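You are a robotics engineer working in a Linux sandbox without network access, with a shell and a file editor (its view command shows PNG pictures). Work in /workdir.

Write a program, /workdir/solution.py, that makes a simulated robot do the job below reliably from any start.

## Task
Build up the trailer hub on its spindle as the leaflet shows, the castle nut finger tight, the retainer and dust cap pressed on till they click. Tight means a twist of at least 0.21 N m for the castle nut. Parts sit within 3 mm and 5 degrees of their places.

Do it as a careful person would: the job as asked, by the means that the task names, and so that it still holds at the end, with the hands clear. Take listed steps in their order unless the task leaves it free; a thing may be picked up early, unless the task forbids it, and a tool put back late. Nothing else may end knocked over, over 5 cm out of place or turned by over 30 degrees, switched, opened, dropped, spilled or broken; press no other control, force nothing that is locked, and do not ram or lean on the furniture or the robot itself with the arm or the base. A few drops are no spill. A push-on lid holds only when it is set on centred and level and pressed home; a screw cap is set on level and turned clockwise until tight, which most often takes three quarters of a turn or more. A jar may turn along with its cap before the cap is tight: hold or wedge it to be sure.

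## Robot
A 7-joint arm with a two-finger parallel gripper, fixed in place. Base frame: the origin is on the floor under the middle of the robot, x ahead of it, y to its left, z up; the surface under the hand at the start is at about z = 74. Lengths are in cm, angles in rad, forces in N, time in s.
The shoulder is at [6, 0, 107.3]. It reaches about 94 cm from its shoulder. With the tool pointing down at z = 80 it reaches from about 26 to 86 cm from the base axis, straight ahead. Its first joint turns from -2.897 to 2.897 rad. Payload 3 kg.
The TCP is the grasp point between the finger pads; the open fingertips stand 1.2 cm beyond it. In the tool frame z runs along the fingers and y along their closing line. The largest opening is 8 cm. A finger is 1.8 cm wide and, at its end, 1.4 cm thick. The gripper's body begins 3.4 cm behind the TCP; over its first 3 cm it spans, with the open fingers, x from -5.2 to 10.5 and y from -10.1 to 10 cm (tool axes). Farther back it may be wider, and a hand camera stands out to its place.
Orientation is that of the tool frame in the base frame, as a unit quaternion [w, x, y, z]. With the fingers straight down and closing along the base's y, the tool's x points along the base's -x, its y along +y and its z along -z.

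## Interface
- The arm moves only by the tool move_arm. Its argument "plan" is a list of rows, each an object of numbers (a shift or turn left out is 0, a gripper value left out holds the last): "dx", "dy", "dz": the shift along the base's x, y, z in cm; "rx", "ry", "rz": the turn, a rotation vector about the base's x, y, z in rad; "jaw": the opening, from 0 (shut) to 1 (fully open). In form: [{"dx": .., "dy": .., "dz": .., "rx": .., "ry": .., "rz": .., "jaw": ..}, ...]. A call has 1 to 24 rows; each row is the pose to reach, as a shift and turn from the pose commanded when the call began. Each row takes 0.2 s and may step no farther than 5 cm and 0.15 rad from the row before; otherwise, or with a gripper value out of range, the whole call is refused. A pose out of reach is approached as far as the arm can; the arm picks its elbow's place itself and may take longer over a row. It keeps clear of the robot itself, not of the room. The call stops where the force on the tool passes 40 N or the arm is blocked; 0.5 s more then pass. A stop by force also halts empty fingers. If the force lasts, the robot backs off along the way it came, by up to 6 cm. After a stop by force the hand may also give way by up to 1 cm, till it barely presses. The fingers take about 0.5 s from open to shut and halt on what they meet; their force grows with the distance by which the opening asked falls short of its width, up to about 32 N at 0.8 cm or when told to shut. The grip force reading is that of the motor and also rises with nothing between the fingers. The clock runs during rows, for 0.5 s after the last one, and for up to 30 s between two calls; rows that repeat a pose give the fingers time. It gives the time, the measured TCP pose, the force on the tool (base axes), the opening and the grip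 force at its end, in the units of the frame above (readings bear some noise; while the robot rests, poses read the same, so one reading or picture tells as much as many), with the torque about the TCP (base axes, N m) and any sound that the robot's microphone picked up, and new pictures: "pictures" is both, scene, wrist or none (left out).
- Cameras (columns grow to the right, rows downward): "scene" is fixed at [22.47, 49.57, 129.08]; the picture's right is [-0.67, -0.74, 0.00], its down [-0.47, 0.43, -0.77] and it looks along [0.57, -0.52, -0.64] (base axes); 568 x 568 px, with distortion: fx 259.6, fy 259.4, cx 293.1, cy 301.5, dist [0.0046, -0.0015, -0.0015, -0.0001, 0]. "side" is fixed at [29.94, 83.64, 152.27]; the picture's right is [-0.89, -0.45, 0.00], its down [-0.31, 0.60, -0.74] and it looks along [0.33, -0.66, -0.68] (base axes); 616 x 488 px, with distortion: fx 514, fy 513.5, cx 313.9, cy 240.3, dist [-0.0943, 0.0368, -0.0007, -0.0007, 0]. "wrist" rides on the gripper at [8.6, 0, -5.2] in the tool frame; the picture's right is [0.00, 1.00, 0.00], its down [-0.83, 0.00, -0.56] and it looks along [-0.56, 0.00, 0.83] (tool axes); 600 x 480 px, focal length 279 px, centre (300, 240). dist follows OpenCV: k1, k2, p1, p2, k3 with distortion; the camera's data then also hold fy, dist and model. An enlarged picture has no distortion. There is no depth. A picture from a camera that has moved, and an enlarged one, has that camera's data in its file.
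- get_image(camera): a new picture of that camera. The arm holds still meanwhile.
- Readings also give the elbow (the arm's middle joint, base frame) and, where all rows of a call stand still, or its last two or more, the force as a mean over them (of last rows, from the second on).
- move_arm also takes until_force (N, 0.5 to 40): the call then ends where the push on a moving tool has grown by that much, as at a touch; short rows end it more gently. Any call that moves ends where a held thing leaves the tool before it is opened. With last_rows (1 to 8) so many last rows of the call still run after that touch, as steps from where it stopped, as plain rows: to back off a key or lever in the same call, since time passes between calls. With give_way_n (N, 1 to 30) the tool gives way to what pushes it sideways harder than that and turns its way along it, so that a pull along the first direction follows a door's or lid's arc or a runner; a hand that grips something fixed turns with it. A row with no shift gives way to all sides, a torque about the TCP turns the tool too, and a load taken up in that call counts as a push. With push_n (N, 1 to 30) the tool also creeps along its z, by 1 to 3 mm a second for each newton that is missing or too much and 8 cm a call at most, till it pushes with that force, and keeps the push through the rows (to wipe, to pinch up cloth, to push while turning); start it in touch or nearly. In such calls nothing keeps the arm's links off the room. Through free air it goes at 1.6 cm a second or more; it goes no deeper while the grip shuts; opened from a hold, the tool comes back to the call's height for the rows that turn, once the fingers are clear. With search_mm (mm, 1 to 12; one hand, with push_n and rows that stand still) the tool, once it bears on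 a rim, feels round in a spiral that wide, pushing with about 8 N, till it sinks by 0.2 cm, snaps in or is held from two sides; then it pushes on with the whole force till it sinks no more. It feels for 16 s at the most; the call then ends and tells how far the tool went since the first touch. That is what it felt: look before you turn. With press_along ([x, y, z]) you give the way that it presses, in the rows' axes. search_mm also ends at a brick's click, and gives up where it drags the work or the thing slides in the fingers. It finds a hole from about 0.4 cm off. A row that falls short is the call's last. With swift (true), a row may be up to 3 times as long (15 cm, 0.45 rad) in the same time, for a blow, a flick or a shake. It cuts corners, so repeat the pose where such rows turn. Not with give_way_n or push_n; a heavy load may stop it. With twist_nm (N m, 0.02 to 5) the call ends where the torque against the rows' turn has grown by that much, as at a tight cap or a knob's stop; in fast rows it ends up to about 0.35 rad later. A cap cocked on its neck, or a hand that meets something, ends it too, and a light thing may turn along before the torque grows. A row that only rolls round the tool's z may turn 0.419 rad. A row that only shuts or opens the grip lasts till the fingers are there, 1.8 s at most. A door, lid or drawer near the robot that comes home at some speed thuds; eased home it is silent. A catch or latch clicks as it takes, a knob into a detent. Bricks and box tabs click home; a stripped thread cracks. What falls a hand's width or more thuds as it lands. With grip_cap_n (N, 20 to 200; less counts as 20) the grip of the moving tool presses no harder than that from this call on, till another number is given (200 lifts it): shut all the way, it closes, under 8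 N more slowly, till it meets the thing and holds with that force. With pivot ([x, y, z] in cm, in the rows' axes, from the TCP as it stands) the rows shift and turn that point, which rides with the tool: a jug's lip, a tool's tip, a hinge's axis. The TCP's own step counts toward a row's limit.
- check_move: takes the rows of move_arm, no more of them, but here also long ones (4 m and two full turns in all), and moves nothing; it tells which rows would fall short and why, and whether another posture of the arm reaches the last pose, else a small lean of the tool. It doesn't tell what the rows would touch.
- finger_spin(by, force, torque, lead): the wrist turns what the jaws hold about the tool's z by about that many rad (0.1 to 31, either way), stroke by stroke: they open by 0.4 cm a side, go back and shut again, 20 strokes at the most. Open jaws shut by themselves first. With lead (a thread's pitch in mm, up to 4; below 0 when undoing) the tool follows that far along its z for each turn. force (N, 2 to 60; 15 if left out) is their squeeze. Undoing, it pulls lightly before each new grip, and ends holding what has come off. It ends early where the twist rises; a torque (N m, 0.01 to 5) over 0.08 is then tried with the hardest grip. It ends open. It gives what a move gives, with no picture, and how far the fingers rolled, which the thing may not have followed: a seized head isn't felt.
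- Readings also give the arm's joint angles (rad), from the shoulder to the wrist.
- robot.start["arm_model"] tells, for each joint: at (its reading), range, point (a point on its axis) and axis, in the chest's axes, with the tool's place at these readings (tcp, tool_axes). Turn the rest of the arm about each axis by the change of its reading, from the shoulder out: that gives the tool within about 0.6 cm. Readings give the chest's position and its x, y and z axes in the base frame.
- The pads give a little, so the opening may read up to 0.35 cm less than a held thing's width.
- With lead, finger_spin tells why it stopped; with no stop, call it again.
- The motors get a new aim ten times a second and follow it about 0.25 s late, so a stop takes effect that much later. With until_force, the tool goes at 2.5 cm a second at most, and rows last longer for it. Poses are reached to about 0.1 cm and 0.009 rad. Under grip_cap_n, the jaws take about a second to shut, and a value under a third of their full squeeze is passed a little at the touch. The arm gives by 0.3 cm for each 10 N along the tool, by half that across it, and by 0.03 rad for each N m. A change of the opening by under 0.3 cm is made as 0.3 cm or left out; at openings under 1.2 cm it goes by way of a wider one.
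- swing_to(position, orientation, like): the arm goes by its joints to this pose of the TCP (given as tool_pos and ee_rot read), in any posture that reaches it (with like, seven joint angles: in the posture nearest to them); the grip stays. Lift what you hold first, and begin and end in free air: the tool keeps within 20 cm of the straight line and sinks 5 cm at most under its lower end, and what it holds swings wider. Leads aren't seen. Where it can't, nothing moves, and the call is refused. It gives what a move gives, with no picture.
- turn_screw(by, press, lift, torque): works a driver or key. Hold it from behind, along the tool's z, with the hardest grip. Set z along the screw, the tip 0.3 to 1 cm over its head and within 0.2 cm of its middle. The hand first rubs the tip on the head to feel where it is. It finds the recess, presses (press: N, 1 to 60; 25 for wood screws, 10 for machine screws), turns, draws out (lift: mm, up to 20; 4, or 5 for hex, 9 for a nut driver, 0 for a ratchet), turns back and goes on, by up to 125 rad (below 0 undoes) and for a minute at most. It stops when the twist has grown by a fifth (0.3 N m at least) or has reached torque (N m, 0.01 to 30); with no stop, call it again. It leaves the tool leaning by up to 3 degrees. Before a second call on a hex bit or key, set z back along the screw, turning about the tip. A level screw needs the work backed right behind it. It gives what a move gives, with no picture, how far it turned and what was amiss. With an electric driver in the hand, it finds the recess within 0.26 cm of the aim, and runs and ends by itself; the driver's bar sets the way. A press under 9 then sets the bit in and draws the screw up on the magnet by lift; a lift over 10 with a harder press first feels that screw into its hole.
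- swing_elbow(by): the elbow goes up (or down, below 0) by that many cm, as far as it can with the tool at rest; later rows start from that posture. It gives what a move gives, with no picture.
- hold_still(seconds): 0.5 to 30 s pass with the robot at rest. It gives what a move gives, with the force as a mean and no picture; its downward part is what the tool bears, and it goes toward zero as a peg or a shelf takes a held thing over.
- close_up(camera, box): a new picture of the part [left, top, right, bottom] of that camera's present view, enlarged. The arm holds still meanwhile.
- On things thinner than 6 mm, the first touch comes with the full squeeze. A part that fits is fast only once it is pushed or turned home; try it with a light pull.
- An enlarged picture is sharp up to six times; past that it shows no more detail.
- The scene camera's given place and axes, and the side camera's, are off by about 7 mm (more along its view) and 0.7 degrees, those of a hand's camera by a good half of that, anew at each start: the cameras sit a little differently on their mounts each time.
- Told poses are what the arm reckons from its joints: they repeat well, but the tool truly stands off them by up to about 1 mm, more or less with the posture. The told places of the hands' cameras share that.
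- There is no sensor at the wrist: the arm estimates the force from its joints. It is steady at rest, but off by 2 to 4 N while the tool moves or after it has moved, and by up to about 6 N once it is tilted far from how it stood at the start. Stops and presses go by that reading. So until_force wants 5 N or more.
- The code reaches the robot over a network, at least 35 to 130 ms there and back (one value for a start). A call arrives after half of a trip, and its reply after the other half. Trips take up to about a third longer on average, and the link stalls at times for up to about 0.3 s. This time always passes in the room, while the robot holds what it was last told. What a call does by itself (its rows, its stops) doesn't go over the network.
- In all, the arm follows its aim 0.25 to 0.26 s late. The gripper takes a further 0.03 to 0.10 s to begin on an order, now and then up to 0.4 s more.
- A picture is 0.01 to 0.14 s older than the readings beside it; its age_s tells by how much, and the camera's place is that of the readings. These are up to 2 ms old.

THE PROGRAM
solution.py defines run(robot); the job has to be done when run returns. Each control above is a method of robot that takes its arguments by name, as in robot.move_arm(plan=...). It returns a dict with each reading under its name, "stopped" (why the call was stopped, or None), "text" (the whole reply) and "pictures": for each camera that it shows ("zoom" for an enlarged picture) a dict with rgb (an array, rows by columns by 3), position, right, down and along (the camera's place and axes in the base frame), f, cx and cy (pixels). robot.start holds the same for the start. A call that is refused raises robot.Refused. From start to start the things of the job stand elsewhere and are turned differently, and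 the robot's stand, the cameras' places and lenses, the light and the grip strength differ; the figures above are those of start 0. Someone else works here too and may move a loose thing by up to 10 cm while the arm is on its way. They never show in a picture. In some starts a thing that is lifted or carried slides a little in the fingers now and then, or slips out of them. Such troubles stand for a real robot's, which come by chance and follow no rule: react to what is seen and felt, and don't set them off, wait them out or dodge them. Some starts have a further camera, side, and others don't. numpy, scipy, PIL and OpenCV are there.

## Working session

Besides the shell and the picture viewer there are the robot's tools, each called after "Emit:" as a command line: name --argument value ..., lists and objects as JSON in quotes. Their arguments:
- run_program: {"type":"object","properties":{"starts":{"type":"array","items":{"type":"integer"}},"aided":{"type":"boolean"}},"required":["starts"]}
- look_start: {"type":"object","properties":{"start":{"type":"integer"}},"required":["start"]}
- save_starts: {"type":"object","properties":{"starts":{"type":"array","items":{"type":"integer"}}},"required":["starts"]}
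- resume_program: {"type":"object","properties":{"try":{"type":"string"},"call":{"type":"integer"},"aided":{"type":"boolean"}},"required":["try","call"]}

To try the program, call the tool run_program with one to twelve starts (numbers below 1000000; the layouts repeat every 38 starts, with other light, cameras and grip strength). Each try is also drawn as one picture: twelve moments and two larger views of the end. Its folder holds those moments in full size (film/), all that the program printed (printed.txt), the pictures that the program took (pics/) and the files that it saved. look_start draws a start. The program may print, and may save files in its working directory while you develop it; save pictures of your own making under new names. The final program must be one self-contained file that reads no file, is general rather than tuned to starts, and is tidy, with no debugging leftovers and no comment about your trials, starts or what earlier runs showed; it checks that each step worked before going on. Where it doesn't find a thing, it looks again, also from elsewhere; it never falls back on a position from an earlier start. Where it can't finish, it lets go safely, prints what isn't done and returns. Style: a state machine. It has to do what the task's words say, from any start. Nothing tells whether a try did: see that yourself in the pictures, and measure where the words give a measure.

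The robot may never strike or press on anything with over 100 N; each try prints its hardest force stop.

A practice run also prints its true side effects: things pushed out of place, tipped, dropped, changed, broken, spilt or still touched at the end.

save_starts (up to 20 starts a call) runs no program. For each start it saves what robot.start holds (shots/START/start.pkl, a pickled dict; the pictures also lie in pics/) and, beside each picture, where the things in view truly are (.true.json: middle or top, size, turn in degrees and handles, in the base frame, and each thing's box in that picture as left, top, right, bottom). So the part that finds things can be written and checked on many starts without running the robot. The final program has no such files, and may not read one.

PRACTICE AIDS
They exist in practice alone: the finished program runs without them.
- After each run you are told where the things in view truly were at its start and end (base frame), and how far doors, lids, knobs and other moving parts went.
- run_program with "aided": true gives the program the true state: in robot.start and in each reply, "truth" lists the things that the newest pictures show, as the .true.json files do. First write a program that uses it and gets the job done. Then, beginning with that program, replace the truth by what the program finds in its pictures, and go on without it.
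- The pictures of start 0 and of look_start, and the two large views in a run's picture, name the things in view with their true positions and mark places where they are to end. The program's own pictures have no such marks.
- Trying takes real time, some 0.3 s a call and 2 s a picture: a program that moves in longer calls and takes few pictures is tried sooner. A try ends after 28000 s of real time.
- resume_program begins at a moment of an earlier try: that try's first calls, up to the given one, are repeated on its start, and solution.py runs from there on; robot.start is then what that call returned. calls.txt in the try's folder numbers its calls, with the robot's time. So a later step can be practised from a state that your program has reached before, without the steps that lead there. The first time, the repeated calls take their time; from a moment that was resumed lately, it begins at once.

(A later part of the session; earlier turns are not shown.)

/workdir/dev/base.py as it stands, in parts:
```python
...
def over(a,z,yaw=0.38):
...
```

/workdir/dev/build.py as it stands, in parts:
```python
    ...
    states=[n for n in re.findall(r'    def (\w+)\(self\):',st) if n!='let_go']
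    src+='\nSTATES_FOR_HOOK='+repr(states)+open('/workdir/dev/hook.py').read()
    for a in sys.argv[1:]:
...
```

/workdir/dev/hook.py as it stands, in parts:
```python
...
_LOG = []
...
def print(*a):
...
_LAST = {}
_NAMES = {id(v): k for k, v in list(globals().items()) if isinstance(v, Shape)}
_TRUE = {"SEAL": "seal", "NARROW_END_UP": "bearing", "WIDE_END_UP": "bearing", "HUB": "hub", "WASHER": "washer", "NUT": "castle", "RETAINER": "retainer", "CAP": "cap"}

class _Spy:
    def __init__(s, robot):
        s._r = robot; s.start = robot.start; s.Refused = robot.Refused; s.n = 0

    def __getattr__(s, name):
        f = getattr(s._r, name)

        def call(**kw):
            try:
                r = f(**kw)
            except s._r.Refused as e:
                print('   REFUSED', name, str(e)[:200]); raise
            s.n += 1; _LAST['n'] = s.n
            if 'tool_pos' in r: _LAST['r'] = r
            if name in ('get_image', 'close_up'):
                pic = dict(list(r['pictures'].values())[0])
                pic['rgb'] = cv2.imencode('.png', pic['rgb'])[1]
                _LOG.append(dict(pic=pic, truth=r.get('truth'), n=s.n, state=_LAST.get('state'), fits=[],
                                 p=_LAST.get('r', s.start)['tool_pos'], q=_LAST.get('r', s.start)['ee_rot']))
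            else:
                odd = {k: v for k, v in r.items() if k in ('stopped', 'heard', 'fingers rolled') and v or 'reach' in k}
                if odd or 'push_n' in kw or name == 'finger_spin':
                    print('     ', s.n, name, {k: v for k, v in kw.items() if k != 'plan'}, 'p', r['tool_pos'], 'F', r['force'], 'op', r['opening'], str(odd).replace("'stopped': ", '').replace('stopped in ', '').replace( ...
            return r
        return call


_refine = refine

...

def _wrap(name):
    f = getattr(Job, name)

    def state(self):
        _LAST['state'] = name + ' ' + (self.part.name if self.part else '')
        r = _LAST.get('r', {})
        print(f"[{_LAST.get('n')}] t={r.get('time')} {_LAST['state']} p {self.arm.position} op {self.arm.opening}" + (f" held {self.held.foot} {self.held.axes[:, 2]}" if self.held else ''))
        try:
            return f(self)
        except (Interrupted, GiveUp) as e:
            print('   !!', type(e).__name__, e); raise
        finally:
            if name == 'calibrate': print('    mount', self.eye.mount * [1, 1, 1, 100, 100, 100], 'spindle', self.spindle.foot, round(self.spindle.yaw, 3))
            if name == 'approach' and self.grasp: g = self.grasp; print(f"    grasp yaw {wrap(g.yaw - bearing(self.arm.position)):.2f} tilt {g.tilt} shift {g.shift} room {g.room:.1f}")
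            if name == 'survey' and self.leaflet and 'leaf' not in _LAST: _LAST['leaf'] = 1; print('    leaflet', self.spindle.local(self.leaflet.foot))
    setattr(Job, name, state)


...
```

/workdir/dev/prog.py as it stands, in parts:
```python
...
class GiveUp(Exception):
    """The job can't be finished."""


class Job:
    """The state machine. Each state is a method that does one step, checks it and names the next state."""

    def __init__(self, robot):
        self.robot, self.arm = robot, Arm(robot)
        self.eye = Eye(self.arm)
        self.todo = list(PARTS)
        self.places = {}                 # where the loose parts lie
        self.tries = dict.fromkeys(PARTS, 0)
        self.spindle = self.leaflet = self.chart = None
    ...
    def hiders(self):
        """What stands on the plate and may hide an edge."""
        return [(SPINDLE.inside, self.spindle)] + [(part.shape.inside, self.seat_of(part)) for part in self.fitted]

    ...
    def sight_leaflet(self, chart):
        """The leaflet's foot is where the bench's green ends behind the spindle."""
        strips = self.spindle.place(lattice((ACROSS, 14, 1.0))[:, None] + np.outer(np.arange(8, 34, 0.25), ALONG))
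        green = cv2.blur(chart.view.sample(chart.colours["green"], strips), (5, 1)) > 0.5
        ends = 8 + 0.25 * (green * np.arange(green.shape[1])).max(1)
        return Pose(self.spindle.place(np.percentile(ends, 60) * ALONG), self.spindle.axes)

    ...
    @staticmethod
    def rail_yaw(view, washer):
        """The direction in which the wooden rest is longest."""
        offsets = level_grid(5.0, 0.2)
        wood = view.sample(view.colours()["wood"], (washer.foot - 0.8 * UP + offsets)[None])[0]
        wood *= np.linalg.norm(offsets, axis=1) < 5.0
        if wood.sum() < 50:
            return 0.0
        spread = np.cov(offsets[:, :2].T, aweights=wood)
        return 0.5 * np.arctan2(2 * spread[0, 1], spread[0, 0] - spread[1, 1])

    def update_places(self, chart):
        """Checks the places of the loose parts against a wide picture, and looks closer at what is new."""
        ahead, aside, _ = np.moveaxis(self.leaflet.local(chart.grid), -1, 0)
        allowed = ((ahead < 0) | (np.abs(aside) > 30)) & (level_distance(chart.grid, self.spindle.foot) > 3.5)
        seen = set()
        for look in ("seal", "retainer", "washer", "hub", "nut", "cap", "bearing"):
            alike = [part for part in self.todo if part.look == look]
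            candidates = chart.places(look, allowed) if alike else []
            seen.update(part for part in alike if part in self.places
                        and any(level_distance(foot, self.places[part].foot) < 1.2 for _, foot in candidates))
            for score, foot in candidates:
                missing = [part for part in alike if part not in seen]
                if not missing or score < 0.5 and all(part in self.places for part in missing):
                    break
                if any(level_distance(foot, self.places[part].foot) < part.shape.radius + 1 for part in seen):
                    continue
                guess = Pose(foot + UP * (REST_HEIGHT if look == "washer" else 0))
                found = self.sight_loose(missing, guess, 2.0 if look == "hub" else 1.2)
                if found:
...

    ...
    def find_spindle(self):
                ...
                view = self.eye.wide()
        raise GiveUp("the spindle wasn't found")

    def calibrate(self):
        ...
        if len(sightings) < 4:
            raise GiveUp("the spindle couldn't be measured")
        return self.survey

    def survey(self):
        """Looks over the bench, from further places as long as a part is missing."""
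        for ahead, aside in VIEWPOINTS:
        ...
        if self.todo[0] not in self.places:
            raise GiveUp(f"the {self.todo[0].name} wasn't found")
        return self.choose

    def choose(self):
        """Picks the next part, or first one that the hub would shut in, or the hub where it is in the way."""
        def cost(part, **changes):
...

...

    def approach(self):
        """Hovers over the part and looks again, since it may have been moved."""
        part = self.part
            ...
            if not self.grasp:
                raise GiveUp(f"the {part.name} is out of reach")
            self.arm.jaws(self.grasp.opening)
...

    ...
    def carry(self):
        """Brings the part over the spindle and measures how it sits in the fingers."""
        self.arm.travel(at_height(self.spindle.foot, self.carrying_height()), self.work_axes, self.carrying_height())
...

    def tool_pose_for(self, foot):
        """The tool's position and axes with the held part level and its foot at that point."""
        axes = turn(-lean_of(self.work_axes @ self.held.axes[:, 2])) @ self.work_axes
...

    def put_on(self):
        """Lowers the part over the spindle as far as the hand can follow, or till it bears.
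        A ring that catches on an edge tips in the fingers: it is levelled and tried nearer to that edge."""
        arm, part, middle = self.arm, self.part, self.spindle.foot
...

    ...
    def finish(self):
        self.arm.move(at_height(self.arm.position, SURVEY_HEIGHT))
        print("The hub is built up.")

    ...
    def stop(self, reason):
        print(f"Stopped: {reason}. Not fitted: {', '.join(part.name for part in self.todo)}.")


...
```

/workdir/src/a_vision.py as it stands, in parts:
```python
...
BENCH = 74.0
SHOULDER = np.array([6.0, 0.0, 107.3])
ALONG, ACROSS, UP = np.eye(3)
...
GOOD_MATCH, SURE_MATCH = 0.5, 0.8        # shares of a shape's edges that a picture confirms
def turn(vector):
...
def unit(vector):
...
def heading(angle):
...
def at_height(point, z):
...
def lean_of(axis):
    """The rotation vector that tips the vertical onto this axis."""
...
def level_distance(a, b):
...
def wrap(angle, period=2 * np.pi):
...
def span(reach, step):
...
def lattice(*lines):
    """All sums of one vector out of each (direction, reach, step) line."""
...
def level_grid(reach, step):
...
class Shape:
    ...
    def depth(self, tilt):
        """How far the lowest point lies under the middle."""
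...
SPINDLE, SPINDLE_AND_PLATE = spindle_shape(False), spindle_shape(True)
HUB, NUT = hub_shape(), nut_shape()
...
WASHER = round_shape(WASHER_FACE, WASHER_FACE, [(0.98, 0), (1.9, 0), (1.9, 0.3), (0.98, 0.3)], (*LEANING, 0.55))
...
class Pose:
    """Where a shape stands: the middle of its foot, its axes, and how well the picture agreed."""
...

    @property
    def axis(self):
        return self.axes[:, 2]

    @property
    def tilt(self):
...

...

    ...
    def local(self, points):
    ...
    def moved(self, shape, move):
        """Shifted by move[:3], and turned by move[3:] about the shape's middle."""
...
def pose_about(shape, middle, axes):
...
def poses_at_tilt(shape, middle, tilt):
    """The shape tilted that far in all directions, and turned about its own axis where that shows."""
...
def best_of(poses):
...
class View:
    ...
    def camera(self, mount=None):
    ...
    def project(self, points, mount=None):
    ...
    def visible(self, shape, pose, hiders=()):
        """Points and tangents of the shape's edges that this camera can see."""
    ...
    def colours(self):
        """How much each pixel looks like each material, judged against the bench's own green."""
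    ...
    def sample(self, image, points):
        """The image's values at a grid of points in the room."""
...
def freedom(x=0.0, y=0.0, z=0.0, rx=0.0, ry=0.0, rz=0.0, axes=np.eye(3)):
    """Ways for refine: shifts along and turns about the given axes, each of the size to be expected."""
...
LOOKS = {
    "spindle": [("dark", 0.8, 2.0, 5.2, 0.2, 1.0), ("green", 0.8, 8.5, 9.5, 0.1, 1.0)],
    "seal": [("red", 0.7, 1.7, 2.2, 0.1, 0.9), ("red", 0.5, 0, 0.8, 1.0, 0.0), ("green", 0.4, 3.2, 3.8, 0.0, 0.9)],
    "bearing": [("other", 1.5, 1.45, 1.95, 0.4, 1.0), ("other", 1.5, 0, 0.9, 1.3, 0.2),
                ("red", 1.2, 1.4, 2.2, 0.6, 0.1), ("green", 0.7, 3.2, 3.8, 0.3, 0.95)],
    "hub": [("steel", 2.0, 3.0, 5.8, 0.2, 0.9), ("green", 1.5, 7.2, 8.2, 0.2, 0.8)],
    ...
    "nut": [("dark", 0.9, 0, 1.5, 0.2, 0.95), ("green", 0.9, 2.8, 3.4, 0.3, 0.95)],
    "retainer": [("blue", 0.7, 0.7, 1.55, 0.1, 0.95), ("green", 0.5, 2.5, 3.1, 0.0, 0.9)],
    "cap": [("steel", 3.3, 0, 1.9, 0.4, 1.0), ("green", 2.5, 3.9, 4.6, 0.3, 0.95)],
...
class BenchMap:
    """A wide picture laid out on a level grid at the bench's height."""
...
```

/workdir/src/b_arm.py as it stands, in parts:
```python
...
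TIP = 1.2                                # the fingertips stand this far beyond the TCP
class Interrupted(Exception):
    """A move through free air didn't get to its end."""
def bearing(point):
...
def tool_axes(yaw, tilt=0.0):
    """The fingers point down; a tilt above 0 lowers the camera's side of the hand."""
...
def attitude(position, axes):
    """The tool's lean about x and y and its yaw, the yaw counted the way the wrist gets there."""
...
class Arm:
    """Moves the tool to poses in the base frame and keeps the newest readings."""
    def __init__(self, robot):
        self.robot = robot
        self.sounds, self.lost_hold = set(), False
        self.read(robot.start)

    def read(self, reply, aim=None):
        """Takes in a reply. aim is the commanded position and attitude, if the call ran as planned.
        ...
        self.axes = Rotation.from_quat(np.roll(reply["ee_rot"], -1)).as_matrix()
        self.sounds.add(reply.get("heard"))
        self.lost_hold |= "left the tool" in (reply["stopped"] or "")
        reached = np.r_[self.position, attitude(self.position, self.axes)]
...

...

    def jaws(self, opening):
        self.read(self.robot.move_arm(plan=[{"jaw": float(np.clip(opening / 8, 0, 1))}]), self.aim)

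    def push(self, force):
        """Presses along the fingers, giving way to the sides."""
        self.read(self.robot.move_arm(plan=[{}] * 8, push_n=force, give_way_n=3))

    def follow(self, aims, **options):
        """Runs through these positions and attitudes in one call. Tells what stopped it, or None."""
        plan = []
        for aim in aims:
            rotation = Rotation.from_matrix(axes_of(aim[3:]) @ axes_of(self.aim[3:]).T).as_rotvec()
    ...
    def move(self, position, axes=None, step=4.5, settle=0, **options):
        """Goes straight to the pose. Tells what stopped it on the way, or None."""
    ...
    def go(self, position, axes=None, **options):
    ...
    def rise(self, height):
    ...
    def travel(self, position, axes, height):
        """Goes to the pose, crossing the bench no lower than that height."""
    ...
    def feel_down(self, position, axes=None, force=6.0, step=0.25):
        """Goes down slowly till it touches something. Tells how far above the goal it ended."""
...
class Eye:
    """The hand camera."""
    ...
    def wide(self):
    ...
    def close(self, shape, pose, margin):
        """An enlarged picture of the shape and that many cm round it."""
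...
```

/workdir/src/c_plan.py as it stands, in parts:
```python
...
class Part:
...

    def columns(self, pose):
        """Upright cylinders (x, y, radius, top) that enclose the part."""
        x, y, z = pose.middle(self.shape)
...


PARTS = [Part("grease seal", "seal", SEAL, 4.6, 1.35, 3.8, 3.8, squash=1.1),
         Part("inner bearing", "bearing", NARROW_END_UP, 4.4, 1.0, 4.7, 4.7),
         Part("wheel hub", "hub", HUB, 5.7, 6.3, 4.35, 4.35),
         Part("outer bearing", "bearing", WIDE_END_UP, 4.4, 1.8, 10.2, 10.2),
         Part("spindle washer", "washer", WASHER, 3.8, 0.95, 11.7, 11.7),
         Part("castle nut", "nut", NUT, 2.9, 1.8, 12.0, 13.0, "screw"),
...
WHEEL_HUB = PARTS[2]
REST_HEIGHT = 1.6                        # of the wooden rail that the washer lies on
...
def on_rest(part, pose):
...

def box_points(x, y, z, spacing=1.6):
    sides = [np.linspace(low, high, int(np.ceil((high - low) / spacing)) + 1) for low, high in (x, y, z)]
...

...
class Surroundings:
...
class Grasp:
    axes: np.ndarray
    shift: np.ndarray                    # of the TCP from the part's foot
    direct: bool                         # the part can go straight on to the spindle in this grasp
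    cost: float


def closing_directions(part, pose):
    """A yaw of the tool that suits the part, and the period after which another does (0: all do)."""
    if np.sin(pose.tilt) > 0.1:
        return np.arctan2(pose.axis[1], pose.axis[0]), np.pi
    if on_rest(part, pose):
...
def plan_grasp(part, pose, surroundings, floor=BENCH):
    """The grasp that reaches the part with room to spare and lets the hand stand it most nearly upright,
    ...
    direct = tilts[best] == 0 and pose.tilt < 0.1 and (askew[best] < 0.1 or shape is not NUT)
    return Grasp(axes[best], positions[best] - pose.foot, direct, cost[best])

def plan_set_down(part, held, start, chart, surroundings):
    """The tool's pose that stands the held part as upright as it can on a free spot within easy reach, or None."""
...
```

```bash
cd /workdir && python - <<'E'
import re
p='src/b_arm.py'; s=open(p).read()
s=s.replace('''        self.sounds, self.lost_hold = set(), False
''','''        self.sounds, self.lost_hold = "", False
''')
s=s.replace('''        self.sounds.add(reply.get("heard"))
''','''        self.sounds += str(reply.get("heard") or "")
''')
s=s.replace('''    def push(self, force):
        """Presses along the fingers, giving way to the sides."""
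        self.read(self.robot.move_arm(plan=[{}] * 8, push_n=force, give_way_n=3))
''','''    def push(self, force):
        """Presses along the fingers, giving way to the sides."""
        self.read(self.robot.move_arm(plan=[{}] * 8, push_n=force, give_way_n=3))

    def spin(self, way, torque, lead):
        """Screws what is held on (way 1) or off (way -1) by some turns. Tells what stopped it, or None."""
        return self.read(self.robot.finger_spin(by=31 * way, force=15, torque=torque, lead=lead * way))["stopped"]
''')
open(p,'w').write(s)
p='src/c_plan.py'; s=open(p).read()
s=s.replace("# of the TCP from the part's foot\n    direct","# of the TCP from the part's middle\n    direct")
s=s.replace("positions[best] - pose.foot, direct","positions[best] - middle, direct")
open(p,'w').write(s)
E
cat > src/d_job.py <<'E'


# ---------------------------------------------------------------- the job

SPINDLE_TOP = BENCH + SPINDLE.height
HUB_RIM = BENCH + WHEEL_HUB.seat + HUB.height
PLATE_HEIGHT, FLANGE_HEIGHT = 0.5, 2.0
CLEAR_HEIGHT = SPINDLE_TOP + 6.0         # with the TCP this high the hand passes over everything
SURVEY_HEIGHT = BENCH + 36.0
VIEWPOINTS = [(-24, 0), (-2, 0), (-12, 22), (-12, -22), (-36, 18), (-36, -18)]   # ahead of, left of the spindle
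NUT_TORQUE, NUT_PITCH = 0.35, 1.5
TRIES_PER_PART = 20


class GiveUp(Exception):
    """The job can't be finished."""


def best_sighting(sightings):
    """The (part, pose) that the picture confirms best."""
    return max(sightings, key=lambda sighting: sighting[1].match)


class Job:
    """The state machine. Each state is a method that does one step, checks it and names the next state."""

    def __init__(self, robot):
        self.robot, self.arm = robot, Arm(robot)
        self.eye = Eye(self.arm)
        self.spindle = self.leaflet = self.chart = None
        self.todo, self.part = list(PARTS), PARTS[0]
        self.places = {}                 # where the loose parts lie
        self.tries = dict.fromkeys(PARTS, 0)
        self.failed = []                 # poses of the tool that came to nothing
        self.grasp = None
        self.held = None                 # the part's pose in the tool frame
        self.secured = False             # the part has been screwed tight or pressed home

    def run(self):
        state = self.find_spindle
        try:
            while state:
                try:
                    state = state()
                except (Interrupted, self.robot.Refused):
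                    self.count_try()
                    state = self.recover
        except GiveUp as reason:
            self.stop(reason)

    # ---- what is known about the bench

    @property
    def fitted(self):
        return [part for part in PARTS if part not in self.todo]

    @property
    def missing(self):
        return [part for part in self.todo if part not in self.places]

    @property
    def holding(self):
        return bool(self.held) and not self.arm.lost_hold and self.arm.opening > self.part.width / 2

    @property
    def hub(self):
        """The hub's pose, loose or fitted, or None."""
        return self.seat_of(WHEEL_HUB) if WHEEL_HUB in self.fitted else self.places.get(WHEEL_HUB)

    @property
    def floor(self):
        """The lowest that the TCP can go over the spindle."""
        return HUB_RIM + TIP + 0.1 if WHEEL_HUB in self.fitted else SPINDLE_TOP - 3.0

    @property
    def carrying_height(self):
        return max(CLEAR_HEIGHT - 1, SPINDLE_TOP + 3.0 + self.held.foot[2])

    def work_axes(self, roll=0.0):
        return tool_axes(bearing(self.spindle.foot) + roll)

    def seat_of(self, part):
        return Pose(self.spindle.foot + part.seat * UP)

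    def hiders(self):
        """What stands on the plate and may hide an edge."""
        return [(SPINDLE.inside, self.spindle)] + [(part.shape.inside, self.seat_of(part)) for part in self.fitted]

    def supports(self, part, point):
        """The heights of what the part may lie on near that point."""
        heights = [BENCH, BENCH + REST_HEIGHT] if part.shape is WASHER else [BENCH]
        if level_distance(point, self.spindle.foot) < 9:
            heights.append(BENCH + PLATE_HEIGHT)
        if part is not WHEEL_HUB and self.hub and level_distance(point, self.hub.foot) < 7:
            heights.append(self.hub.foot[2] + FLANGE_HEIGHT)
        return heights

    def surroundings(self, without=(), fitted=()):
        """What is in the hand's way, leaving out some loose parts and taking some as fitted already."""
        middle = self.spindle.foot[:2]
        columns = [(*middle, 1.25, SPINDLE_TOP - 1.5), (*middle, 0.95, SPINDLE_TOP), (*middle, 3.5, BENCH + 3.8)]
        columns += [(*corner[:2], 1.6, BENCH + 0.8)
                    for corner in self.spindle.place(box_points((-3.6, 3.6), (-5.6, 5.6), (0, 0), 3.6))]
        for part in PARTS:
            if part in self.fitted or part in fitted:
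                columns += part.columns(self.seat_of(part))
            elif part in self.places and part not in without:
                columns += part.columns(self.places[part])
        return Surroundings(columns, self.leaflet, self.failed)

    def grasp_of(self, part, without=(), fitted=()):
        return plan_grasp(part, self.places[part], self.surroundings((part, *without), fitted))

    # ---- looking

    def sight_spindle(self, reach):
        """A view of the spindle, its pose there, and the points of it that show, with their pixels."""
        view = self.eye.close(SPINDLE, self.spindle, reach + 0.5)
        shifts = lattice(*[(way, reach, reach / 8) for way in np.eye(3)])
        pose = locate(view, SPINDLE, [self.spindle], shifts, freedom(0.5, 0.5, 0.5, 0.015, 0.015, 0.03), blur=2.5)
        points = view.visible(SPINDLE, pose)[0]
        return view, pose, points, view.project(pose.place(points))

    def sight_leaflet(self, chart):
        """The leaflet's foot is where the bench's green ends behind the spindle."""
        strips = self.spindle.place(lattice((ACROSS, 14, 1.0))[:, None] + np.outer(np.arange(8, 34, 0.25), ALONG))
        green = cv2.blur(chart.view.sample(chart.colours["green"], strips), (5, 1)) > 0.5
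        ends = 8 + 0.25 * (green * np.arange(green.shape[1])).max(1)
        return Pose(self.spindle.place(np.percentile(ends, 60) * ALONG), self.spindle.axes)

    def fit_near(self, view, part, poses, reach):
        """The loose part's pose, within that level distance of one of these poses, which are alike in tilt."""
        slack = 0.05 * (np.sin(poses[0].tilt) > 0.01)
        ways = freedom(0.3, 0.3, 0.02 + 3 * slack, slack, slack, 0.1 if part.shape.period else slack)
        return locate(view, part.shape, poses, level_grid(reach, 0.1), ways, self.hiders(), blur=2.5, starts=2)

    def fit_resting(self, view, part, point, reach, tilts):
        """The loose part's pose, if it shows near that point and rests at one of these tilts."""
        shape, sight, fits = part.shape, view.camera()[0] - point, []
        for support, tilt in product(self.supports(part, point), tilts):
            middle = point + sight * (support + shape.depth(tilt) - point[2]) / sight[2]
            fits.append(self.fit_near(view, part, poses_at_tilt(shape, middle, tilt), reach))
        pose = best_of(fits)
        if on_rest(part, pose):
            pose.axes = turn(rail_yaw(view, pose) * UP)
        return pose

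    def sight_loose(self, parts, guess, reach, fallen=True):
        """Which of these parts lies near the guess, and how: (part, pose). It may have fallen over."""
        shape = parts[0].shape
        view, point = self.eye.close(shape, guess, reach + (3.5 if shape is WASHER else 1.0)), guess.middle(shape)
        upright = best_sighting([(part, self.fit_resting(view, part, point, reach, [0.0])) for part in parts])
        if upright[1].match > SURE_MATCH or not fallen:
            return upright
        tilted = best_sighting([(part, self.fit_resting(view, part, point, reach + 0.5, part.shape.tilts))
                                for part in parts])
        return tilted if tilted[1].match > upright[1].match + 0.1 else upright

    def update_places(self, chart):
        """Checks the places of the loose parts against a wide picture, and looks closer at what is new."""
        ahead, aside, _ = np.moveaxis(self.leaflet.local(chart.grid), -1, 0)
        allowed = ((ahead < 0) | (np.abs(aside) > 30)) & (level_distance(chart.grid, self.spindle.foot) > 3.5)
        candidates = {look: chart.places(look, allowed) for look in LOOKS if look in [p.look for p in self.todo]}
        seen = {part for part in self.todo if part in self.places
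                and any(level_distance(foot, self.places[part].foot) < 1.2 for _, foot in candidates[part.look])}
        for fallen, look in product((False, True), candidates):
            for score, foot in candidates[look]:
                unseen = [part for part in self.todo if part.look == look and part not in seen]
                if not unseen or (fallen or score < 0.5) and all(part in self.places for part in unseen):
                    break
                if any(level_distance(foot, self.places[part].foot) < part.shape.radius + 1 for part in seen):
                    continue
                guess = Pose(foot + UP * (REST_HEIGHT if look == "washer" else 0))
                part, pose = self.sight_loose(unseen, guess, 2.0 if look == "hub" else 1.2, fallen)
                if pose.match > GOOD_MATCH:
                    self.places[part] = pose
                    seen.add(part)

    def sight_held(self):
        """Measures how the part sits in the fingers. Tells whether it shows there."""
        part, hand = self.part, self.arm.pose
        squash = np.diag([1, min((self.arm.opening + 0.06) / part.width, 1) if part.squash else 1, 1])
        along, across, out = hand.axes.T
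        guess = Pose(hand.place(self.held.foot * [1, 0, 1]), hand.axes @ squash @ self.held.axes)
        view = self.eye.close(part.shape, guess, 1.0)
        poses = [guess.moved(part.shape, np.r_[0.9 * out, swing * across]) for swing in span(0.48, 0.08)]
        shifts = lattice((along, 0.9, 0.07), (across, 0.1, 0.1), (out, 1.5, 0.07))
        ways = freedom(0.2, 0.05, 0.1, 0.02, 0.03, 0.05 * bool(part.shape.period), hand.axes)
        pose = locate(view, part.shape, poses, shifts, ways, self.hiders(), starts=6)
        if pose.match > GOOD_MATCH:
            self.held = Pose(hand.local(pose.foot), np.linalg.inv(hand.axes @ squash) @ pose.axes)
        return pose.match > GOOD_MATCH

    def fit_seated(self, part):
        """The part's pose if it is level on the spindle, at or a little over its seat."""
        shape, seat = part.shape, self.seat_of(part)
        shifts = lattice((ALONG, 0.1, 0.05), (ACROSS, 0.1, 0.05), (UP, 1.1, 0.08)) + 0.8 * UP
        ways = freedom(0.03, 0.03, 0.2, 0.02, 0.02, 0.05 * bool(shape.period))
        poses = poses_at_tilt(shape, seat.middle(shape), 0.0)
        return locate(self.eye.close(shape, seat, 1.0), shape, poses, shifts, ways, self.hiders())

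    def fit_hanging(self, part):
        """The part's pose if it hangs anywhere on the spindle, level or not."""
        shape, seat = part.shape, self.seat_of(part)
        lifts = np.arange(1.0, max(SPINDLE.height - part.seat, 0.5) + 1.5, 2.0)
        view = self.eye.close(shape, Pose(seat.foot + lifts.mean() * UP), 1.5 + 0.6 * lifts.mean())
        poses = [pose for lift, tilt in product(lifts, (0.0, 0.2, 0.4, 0.6))
                 for pose in poses_at_tilt(shape, seat.middle(shape) + lift * UP, tilt)]
        shifts = lattice((ALONG, 1.0, 0.125), (ACROSS, 1.0, 0.125), (UP, 1.0, 0.2))
        return locate(view, shape, poses, shifts, freedom(0.2, 0.2, 0.2, 0.07, 0.07, 0.1), self.hiders(), 3.0, starts=6)

    def sight_fitted(self, part):
        """The part's pose on the spindle, or None. What isn't plain to see has to show from two sides."""
        doubtful = []
        for roll in (0.0, 1.3, -1.3):
            self.arm.travel(at_height(self.spindle.foot, CLEAR_HEIGHT + 1), self.work_axes(roll), CLEAR_HEIGHT)
            seated = self.fit_seated(part)
            if seated.match > SURE_MATCH:
                return seated
            hanging = self.fit_hanging(part)
            pose = hanging if hanging.match > seated.match + 0.1 else seated
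            if pose.match > GOOD_MATCH:
                if any(np.linalg.norm(pose.foot - other.foot) < 0.4 for other in doubtful):
                    return pose
                doubtful.append(pose)
        return None

    # ---- states

    def find_spindle(self):
        for angle in (None, 0.4, -0.1, 0.9, -0.6, 1.4):
            if angle is not None:
                self.arm.travel(at_height(SHOULDER + 33 * heading(angle), SURVEY_HEIGHT), tool_axes(angle), SURVEY_HEIGHT)
            for _, foot in BenchMap(self.eye.wide()).places("spindle"):
                view = self.eye.close(SPINDLE_AND_PLATE, Pose(foot), 4.0)
                poses = [Pose(foot, turn(yaw * UP)) for yaw in bearing(foot) + span(np.pi / 2, 0.05)]
                pose = locate(view, SPINDLE_AND_PLATE, poses, level_grid(3.5, 0.2), freedom(1, 1, 0.4, 0.007, 0.007, 0.1),
                              blur=2.5, reaches=(6, 4, 4))
                if pose.match > 0.35:
                    self.spindle = Pose(at_height(pose.foot, BENCH), turn(pose.yaw * UP))
                    return self.calibrate
        raise GiveUp("the spindle wasn't found")

    def calibrate(self):
        """Looks at the spindle from several sides, to learn its place and the camera's."""
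        facing, sightings = bearing(self.spindle.foot), []
        for back, above, roll in ((16, 17, 0), (0, 12, -1.5), (0, 8, 2.6), (0, 2, 1.5), (0, 2, -1.2), (0, 1, 0)):
            position = at_height(self.spindle.foot - back * heading(facing), SPINDLE_TOP + above)
            with suppress(Interrupted):
                self.arm.travel(position, tool_axes(facing + roll), position[2])
                sighting = self.sight_spindle(1.0 if len(sightings) < 3 else 0.4)
                if sighting[1].match > 0.35:
                    sightings.append(sighting)
                    self.spindle = self.eye.calibrate(sightings)
        if len(sightings) < 4:
            raise Interrupted("the spindle couldn't be measured")
        return self.survey

    def survey(self):
        """Looks over the bench, from further places as long as a part is missing."""
        for ahead, aside in VIEWPOINTS:
            out = (self.spindle.place(np.array([ahead, aside, 0])) - SHOULDER) * [1, 1, 0]
            position = at_height(SHOULDER + unit(out) * np.clip(np.linalg.norm(out), 30, 72), SURVEY_HEIGHT)
            self.arm.travel(position, tool_axes(self.spindle.yaw), CLEAR_HEIGHT)
            chart = BenchMap(self.eye.wide())
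            if (ahead, aside) == VIEWPOINTS[0]:
                self.chart, self.leaflet = chart, self.leaflet or self.sight_leaflet(chart)
            self.update_places(chart)
            if not self.missing:
                return self.choose
        return self.hunt

    def hunt(self):
        """Looks for a missing part where its colours don't give it away: on the spindle, the plate and the hub."""
        part = self.part = self.missing[0]
        self.count_try()
        if self.sight_fitted(part):
            return self.inspect
        centres = [self.spindle.foot] + ([self.hub.foot + FLANGE_HEIGHT * UP] if self.hub else [])
        for centre, roll in product(centres, (0.0, 2.6)):
            self.arm.travel(at_height(centre, CLEAR_HEIGHT + 6), tool_axes(bearing(centre) + roll), CLEAR_HEIGHT)
            spots = [centre + radius * heading(angle) for radius in ((5, 9) if centre is centres[0] else (5,))
                     for angle in np.linspace(0, 2 * np.pi, radius + 4, endpoint=False)]
            pose = best_of(self.sight_loose([part], Pose(spot), 1.8)[1] for spot in spots)
            if pose.match > GOOD_MATCH:
                self.places[part] = pose
                break
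        if self.todo[0] not in self.places:
            raise GiveUp(f"the {self.todo[0].name} wasn't found")
        return self.choose

    def choose(self):
        """Picks the next part, or first one that the hub would shut in, or the hub where it is in the way."""
        def cost(part, **changes):
            grasp = self.grasp_of(part, **changes)
            return grasp.cost if grasp else 999.0

        self.part = self.todo[0]
        if self.part is WHEEL_HUB:
            for part in self.todo[1:]:
                if part in self.places and self.tries[part] < 4 and cost(part, fitted=[WHEEL_HUB]) > cost(part) + 2:
                    self.part = part
                    break
        if self.part is not WHEEL_HUB and WHEEL_HUB in self.places and self.tries[WHEEL_HUB] < 4:
            if cost(self.part) > cost(self.part, without=[WHEEL_HUB]) + 4:
                self.part = WHEEL_HUB
        return self.approach

    def approach(self):
        """Hovers over the part and looks again, since it may have been moved."""
        part = self.part
        self.count_try()
        self.arm.jaws(part.opening)
        for _ in range(4):
            place, self.grasp = self.places[part], self.grasp_of(part)
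            if not self.grasp:
                raise GiveUp(f"the {part.name} is out of reach")
            self.failed.append(self.grasp.tool_pose(part, place))
            self.arm.travel(self.failed[-1].foot + 7 * UP, self.grasp.axes, CLEAR_HEIGHT)
            self.failed.pop()
            pose = self.places[part] = self.sight_loose([part], place, 1.5)[1]
            if pose.match < GOOD_MATCH:
                break
            if part.lies_alike(pose, place):
                return self.grip
        del self.places[part]
        return self.survey

    def grip(self):
        """Measures the part once more from close by, and takes it."""
        part, place = self.part, self.places.pop(self.part)
        self.failed.append(self.grasp.tool_pose(part, place))
        self.arm.go(self.failed[-1].foot + 1.5 * UP, self.grasp.axes, step=0.5, until_force=8)
        place = self.fit_near(self.eye.close(part.shape, place, 1.3), part, [place], 0.6)
        if place.match < GOOD_MATCH:
            raise Interrupted("the part isn't there")
        self.close_on(place)
        self.failed.pop()
        self.arm.go(self.arm.position + 2 * UP, step=1.0)
        return self.carry if part is self.todo[0] and self.grasp.direct else self.set_down

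    def set_down(self):
        """Stands the part on a free spot as upright as the hand can, to grip it from straight above."""
        arm = self.arm
        pose = plan_set_down(self.part, self.held, arm.pose, self.chart, self.surroundings())
        if not pose:
            raise GiveUp(f"there is no room to put down the {self.part.name}")
        self.failed.append(pose)
        arm.travel(pose.foot + 3 * UP, pose.axes, self.carrying_height)
        self.failed.pop()
        arm.feel_down(pose.foot - 0.7 * UP, pose.axes)
        self.let_go()
        arm.go(arm.position - 3 * arm.axes[:, 2], step=1.0)
        return self.survey

    def carry(self):
        """Brings the part over the spindle and measures how it sits in the fingers."""
        for roll, lift in ((0.0, 0), (1.2, 0), (-1.0, 6)):
            height = self.carrying_height + lift
            self.arm.travel(at_height(self.spindle.foot, height), self.work_axes(roll), height)
            if not self.holding:
                break
            if self.sight_held():
                return self.put_on if self.held.axis[2] < -np.cos(0.35) else self.set_down
        return self.recover

    def put_on(self):
        """Lowers the part over the spindle as far as the hand can follow, or till it bears.
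        A ring that catches on an edge tips in the fingers: it is levelled and tried nearer to that edge."""
        arm, part, middle = self.arm, self.part, self.spindle.foot
        top = max([SPINDLE_TOP] + [self.seat_of(other).foot[2] + other.shape.height for other in self.fitted])
        arm.go(*self.tool_pose_for(at_height(middle, top + 0.8)), step=1.0, settle=1)
        for force in (6, 7, 8, 10, 12, 15):
            position, axes = self.tool_pose_for(at_height(middle, BENCH + part.touch))
            arm.feel_down(at_height(position, max(position[2] - 0.5, self.floor)), axes, force)
            if not self.holding:
                return self.recover
            if arm.position[2] < max(position[2], self.floor) + 0.25:
                return {"slip": self.release, "screw": self.screw, "press": self.press}[part.fitting]
            if not self.sight_held():
                break
            foot, lean = arm.pose.place(self.held.foot), (arm.axes @ self.held.axis) * [1, 1, 0]
            middle = foot - 0.03 * unit(lean) * (0.03 < np.linalg.norm(lean) < 0.2)
            arm.go(*self.tool_pose_for(middle + 0.8 * UP), step=0.5, settle=1)
        self.count_try()
        return self.carry

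    def release(self):
        self.let_go()
        return self.inspect

    def screw(self):
        for _ in range(4):
            stopped = self.arm.spin(1, NUT_TORQUE, NUT_PITCH)
            if stopped:
                self.secured = "torque asked" in stopped
                break
        self.let_go()
        return self.inspect

    def press(self):
        """Presses the held part on, harder and harder till it clicks."""
        for force in (10, 20, 30, 30):
            if not self.arm.heard_click:
                self.arm.push(force)
        self.secured = self.arm.heard_click
        self.let_go()
        self.arm.move(self.arm.position + 4.4 * UP)
        return self.inspect

    def press_top(self):
        """Presses the part home with the shut fingertips, which can press harder than a grip."""
        top = self.seat_of(self.part).place((self.part.shape.height + TIP) * UP)
        self.arm.jaws(0)
        self.arm.travel(top + 1.5 * UP, self.work_axes(), CLEAR_HEIGHT)
        self.arm.feel_down(top - 1.5 * UP, force=38, step=0.15)
        self.secured = True
        self.arm.rise(CLEAR_HEIGHT)
        self.let_go()
        return self.inspect

    def inspect(self):
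        """Checks that the part is in its place."""
        part = self.part
        pose = self.sight_fitted(part)
        if not pose:
            return self.survey
        gap, level = pose.foot[2] - self.seat_of(part).foot[2], pose.tilt < 0.07
        sunk = pose.middle(part.shape)[2] + part.shape.depth(np.pi - pose.tilt) < self.floor - TIP + 0.3
        if part is self.todo[0]:
            if level and gap < 0.22 and (self.secured or part.fitting == "slip") or sunk:
                self.todo.remove(part)   # a ring that has sunk out of the fingers' reach is seated by the next part
                return self.survey if self.todo else self.finish
            if level and gap < 0.7 and part.fitting == "press" and not self.secured:
                return self.press_top
        self.count_try()
        self.grasp = plan_grasp(part, pose, self.surroundings(), self.floor)
        self.places[part] = pose
        return self.take_off

    def take_off(self):
        """Takes back the part that sits wrongly on the spindle."""
        arm, part, place = self.arm, self.part, self.places.pop(self.part)
        if not self.grasp:
            raise GiveUp(f"the {part.name} sits wrongly and can't be gripped")
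        self.failed.append(self.grasp.tool_pose(part, place))
        arm.jaws(part.opening)
        arm.travel(self.failed[-1].foot + 3 * UP, self.grasp.axes, CLEAR_HEIGHT)
        self.close_on(place)
        self.failed.pop()
        if part.fitting == "screw" and place.foot[2] < SPINDLE_TOP - 0.2:
            for _ in range(4):
                arm.spin(-1, 3 * NUT_TORQUE, NUT_PITCH)
                if arm.opening < part.width + 0.5:
                    break
            arm.jaws(0)
        arm.go(arm.position + 2 * UP, step=0.5)
        return self.carry if part is self.todo[0] and self.grasp.direct else self.set_down

    def recover(self):
        """After a mishap: puts down what is still held, or else looks where the part has got to."""
        if self.holding:
            return self.set_down
        self.let_go()
        self.arm.rise(CLEAR_HEIGHT)
        if not self.leaflet:
            return self.find_spindle
        return self.inspect if level_distance(self.arm.position, self.spindle.foot) < 6 else self.survey

    def finish(self):
        self.arm.move(at_height(self.arm.position, SURVEY_HEIGHT))
        print("The hub is built up.")

    # ---- helpers of the states

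    def count_try(self):
        self.tries[self.part] += 1
        if self.tries[self.part] > TRIES_PER_PART:
            raise GiveUp(f"the {self.part.name} couldn't be fitted")

    def close_on(self, place):
        """Lowers the open fingers round the part and shuts them on it."""
        part, arm, goal = self.part, self.arm, self.grasp.tool_pose(self.part, place)
        arm.go(goal.foot + 1.5 * UP, goal.axes, step=1.0)
        if arm.feel_down(goal.foot, goal.axes) > 0.5:
            raise Interrupted("the fingers met something")
        arm.jaws(part.width - part.squash if part.squash else 0)
        if abs(arm.opening - part.width + part.squash) > 0.6:
            raise Interrupted("the fingers missed the part")
        self.held = pose_about(part.shape, arm.pose.local(place.middle(part.shape)) * [1, 0, 1], arm.axes.T @ place.axes)
        arm.sounds, arm.lost_hold, self.secured = "", False, False

    def tool_pose_for(self, foot):
        """The tool's position and axes with the held part level and its foot at that point."""
        axes = turn(-lean_of(self.work_axes() @ self.held.axis)) @ self.work_axes()
        return foot - axes @ self.held.foot, axes

    def let_go(self):
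        self.arm.jaws(self.part.width + 2.3)
        self.held = None

    def stop(self, reason):
        """Puts down what is held, takes the hand away and tells what isn't done."""
        with suppress(GiveUp, Interrupted, self.robot.Refused):
            if self.holding:
                self.set_down()
        with suppress(Interrupted, self.robot.Refused):
            if self.holding:
                self.arm.feel_down(at_height(self.arm.position, BENCH))
            self.let_go()
            self.arm.rise(CLEAR_HEIGHT)
        print(f"Stopped: {reason}. Not fitted: {', '.join(part.name for part in self.todo)}.")


def run(robot):
    Job(robot).run()
E
python - <<'E'
p='/workdir/src/b_arm.py'; s=open(p).read()
s=s.replace('''    def jaws(self, opening):''','''    @property
    def heard_click(self):
        return "snap" in self.sounds or "click" in self.sounds

    def jaws(self, opening):''')
open(p,'w').write(s)
p='/workdir/src/c_plan.py'; s=open(p).read()
s=s.replace('''    cost: float


def closing''','''    cost: float

    def tool_pose(self, part, place):
        return Pose(place.middle(part.shape) + self.shift, self.axes)


def closing''')
s=s.replace('''    def columns(self, pose):
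        """Upright''','''    def lies_alike(self, one, other):
        """Whether a grasp for one of these poses suits the other."""
        spin = wrap(one.yaw - other.yaw, self.shape.period) if self.shape.period and one.tilt < 0.1 else 0
        shift = np.linalg.norm(one.middle(self.shape) - other.middle(self.shape))
        return shift < 0.7 and np.linalg.norm(one.axis - other.axis) < 0.15 and abs(spin) < 0.15

    def columns(self, pose):
        """Upright''')
s=s.replace('''def box_points(''','''def rail_yaw(view, washer):
    """The direction in which the wooden rest under the washer is longest."""
    offsets = level_grid(5.0, 0.2)
    wood = view.sample(view.colours()["wood"], (washer.foot - REST_HEIGHT / 2 * UP + offsets)[None])[0]
    wood *= np.linalg.norm(offsets, axis=1) < 5.0
    if wood.sum() < 50:
        return 0.0
    spread = np.cov(offsets[:, :2].T, aweights=wood)
    return 0.5 * np.arctan2(2 * spread[0, 1], spread[0, 0] - spread[1, 1])


def box_points(''')
open(p,'w').write(s)
p='/workdir/src/a_vision.py'; s=open(p).read()
old=s[s.index('    "seal": [("red"'):s.index('}\nCELL')]
L=old.split('\n')
order={'seal':[L[0]],'bearing':L[1:3],'hub':[L[3]],'washer':[L[4]],'nut':[L[5]],'retainer':[L[6]],'cap':[L[7]]}
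new='\n'.join(sum((order[k] for k in ("seal","retainer","washer","hub","nut","cap","bearing")),[]))+'\n'
s=s.replace(old,new); open(p,'w').write(s)
p='/workdir/dev/hook.py'; s=open(p).read()
a=s.index('_refine = refine'); b=s.index('def _wrap(name)')
s=s[:a]+'''_locate = locate
_QUIET = [0]


def _note(view, shape, out, hiders, tag):
    name = _NAMES.get(id(shape), '?'); e = _LOG[-1]; note = ''
    if e['truth'] and name in _TRUE:
        ts = [t for t in e['truth'] if _TRUE[name] in t['name'] and 'rest' not in t['name']]
        if ts:
            mid = out.middle(shape)
            t = min(ts, key=lambda t: np.linalg.norm(mid - t['centre']))
            note = f"err {mid - t['centre']} true tilt {t.get('tilt')}"
    e['fits'].append(dict(shape=name, foot=out.foot.copy(), axes=out.axes.copy(), match=out.match, mount=view.mount.copy(),
                          px=view.project(out.place(view.visible(shape, out, hiders)[0]))))
    print(f"    {tag}[{len(_LOG) - 1}] {name} {out.foot} tilt {np.degrees(out.tilt):.1f} m {out.match:.2f} {note}")


def locate(view, shape, poses, shifts, ways, hiders=(), *a, **kw):
    out = _locate(view, shape, poses, shifts, ways, hiders, *a, **kw)
    if not _QUIET[0]: _note(view, shape, out, hiders, 'fit')
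    return out


_fit_resting = Job.fit_resting


def _resting(self, view, part, point, reach, tilts):
    _QUIET[0] = 1
    try: out = _fit_resting(self, view, part, point, reach, tilts)
    finally: _QUIET[0] = 0
    _note(view, part.shape, out, self.hiders(), 'fit' if len(tilts) == 1 else 'fallen')
    return out


Job.fit_resting = _resting


'''+s[b:]
s=s.replace("""g = self.grasp; print(f"    grasp yaw {wrap(g.yaw - bearing(self.arm.position)):.2f} tilt {g.tilt} shift {g.shift} room {g.room:.1f}")""",
"""g = self.grasp; print(f"    grasp roll {wrap(attitude(self.arm.position, g.axes)[2] - bearing(self.arm.position)):.2f} tilt {np.arcsin(-g.axes[2, 0]):.2f} shift {g.shift} cost {g.cost:.1f} direct {g.direct}")""")
s=s.replace("""    def state(self):
""","""    def state(self):
        _LAST['job'] = self
""")
s=s.replace("_LOG.append(dict(pic=pic,","_LOG.append(dict(pic=pic, **_snap(),")
s=s.replace("class _Spy:","""def _snap():
    j = _LAST.get('job')
    if not j or not j.spindle: return {}
    return dict(mount=j.eye.mount.copy(), spindle=(j.spindle.foot.copy(), j.spindle.axes.copy()), todo=[PARTS.index(p) for p in j.todo], part=PARTS.index(j.part),
                places={PARTS.index(p): (q.foot.copy(), q.axes.copy()) for p, q in j.places.items()}, leaflet=j.leaflet and j.leaflet.foot.copy(),
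                held=j.held and (j.held.foot.copy(), j.held.axes.copy()), opening=j.arm.opening)


class _Spy:""")
open(p,'w').write(s)
E
python dev/build.py; sed -n '/^LOOKS/,/^}/p' src/a_vision.py; python -c "
import sys; sys.path.insert(0,'dev'); import prog"
```

```text
built 1470
LOOKS = {
    "spindle": [("dark", 0.8, 2.0, 5.2, 0.2, 1.0), ("green", 0.8, 8.5, 9.5, 0.1, 1.0)],
    "seal": [("red", 0.7, 1.7, 2.2, 0.1, 0.9), ("red", 0.5, 0, 0.8, 1.0, 0.0), ("green", 0.4, 3.2, 3.8, 0.0, 0.9)],
    "retainer": [("blue", 0.7, 0.7, 1.55, 0.1, 0.95), ("green", 0.5, 2.5, 3.1, 0.0, 0.9)],
    "washer": [("brass", 1.5, 1.1, 1.7, 0.1, 1.0), ("green", 0.5, 5.5, 6.5, 0.1, 0.8)],
    "hub": [("steel", 2.0, 3.0, 5.8, 0.2, 0.9), ("green", 1.5, 7.2, 8.2, 0.2, 0.8)],
    "nut": [("dark", 0.9, 0, 1.5, 0.2, 0.95), ("green", 0.9, 2.8, 3.4, 0.3, 0.95)],
    "cap": [("steel", 3.3, 0, 1.9, 0.4, 1.0), ("green", 2.5, 3.9, 4.6, 0.3, 0.95)],
    "bearing": [("other", 1.5, 1.45, 1.95, 0.4, 1.0), ("other", 1.5, 0, 0.9, 1.3, 0.2),
                ("red", 1.2, 1.4, 2.2, 0.6, 0.1), ("green", 0.7, 3.2, 3.8, 0.3, 0.95)],
}
```

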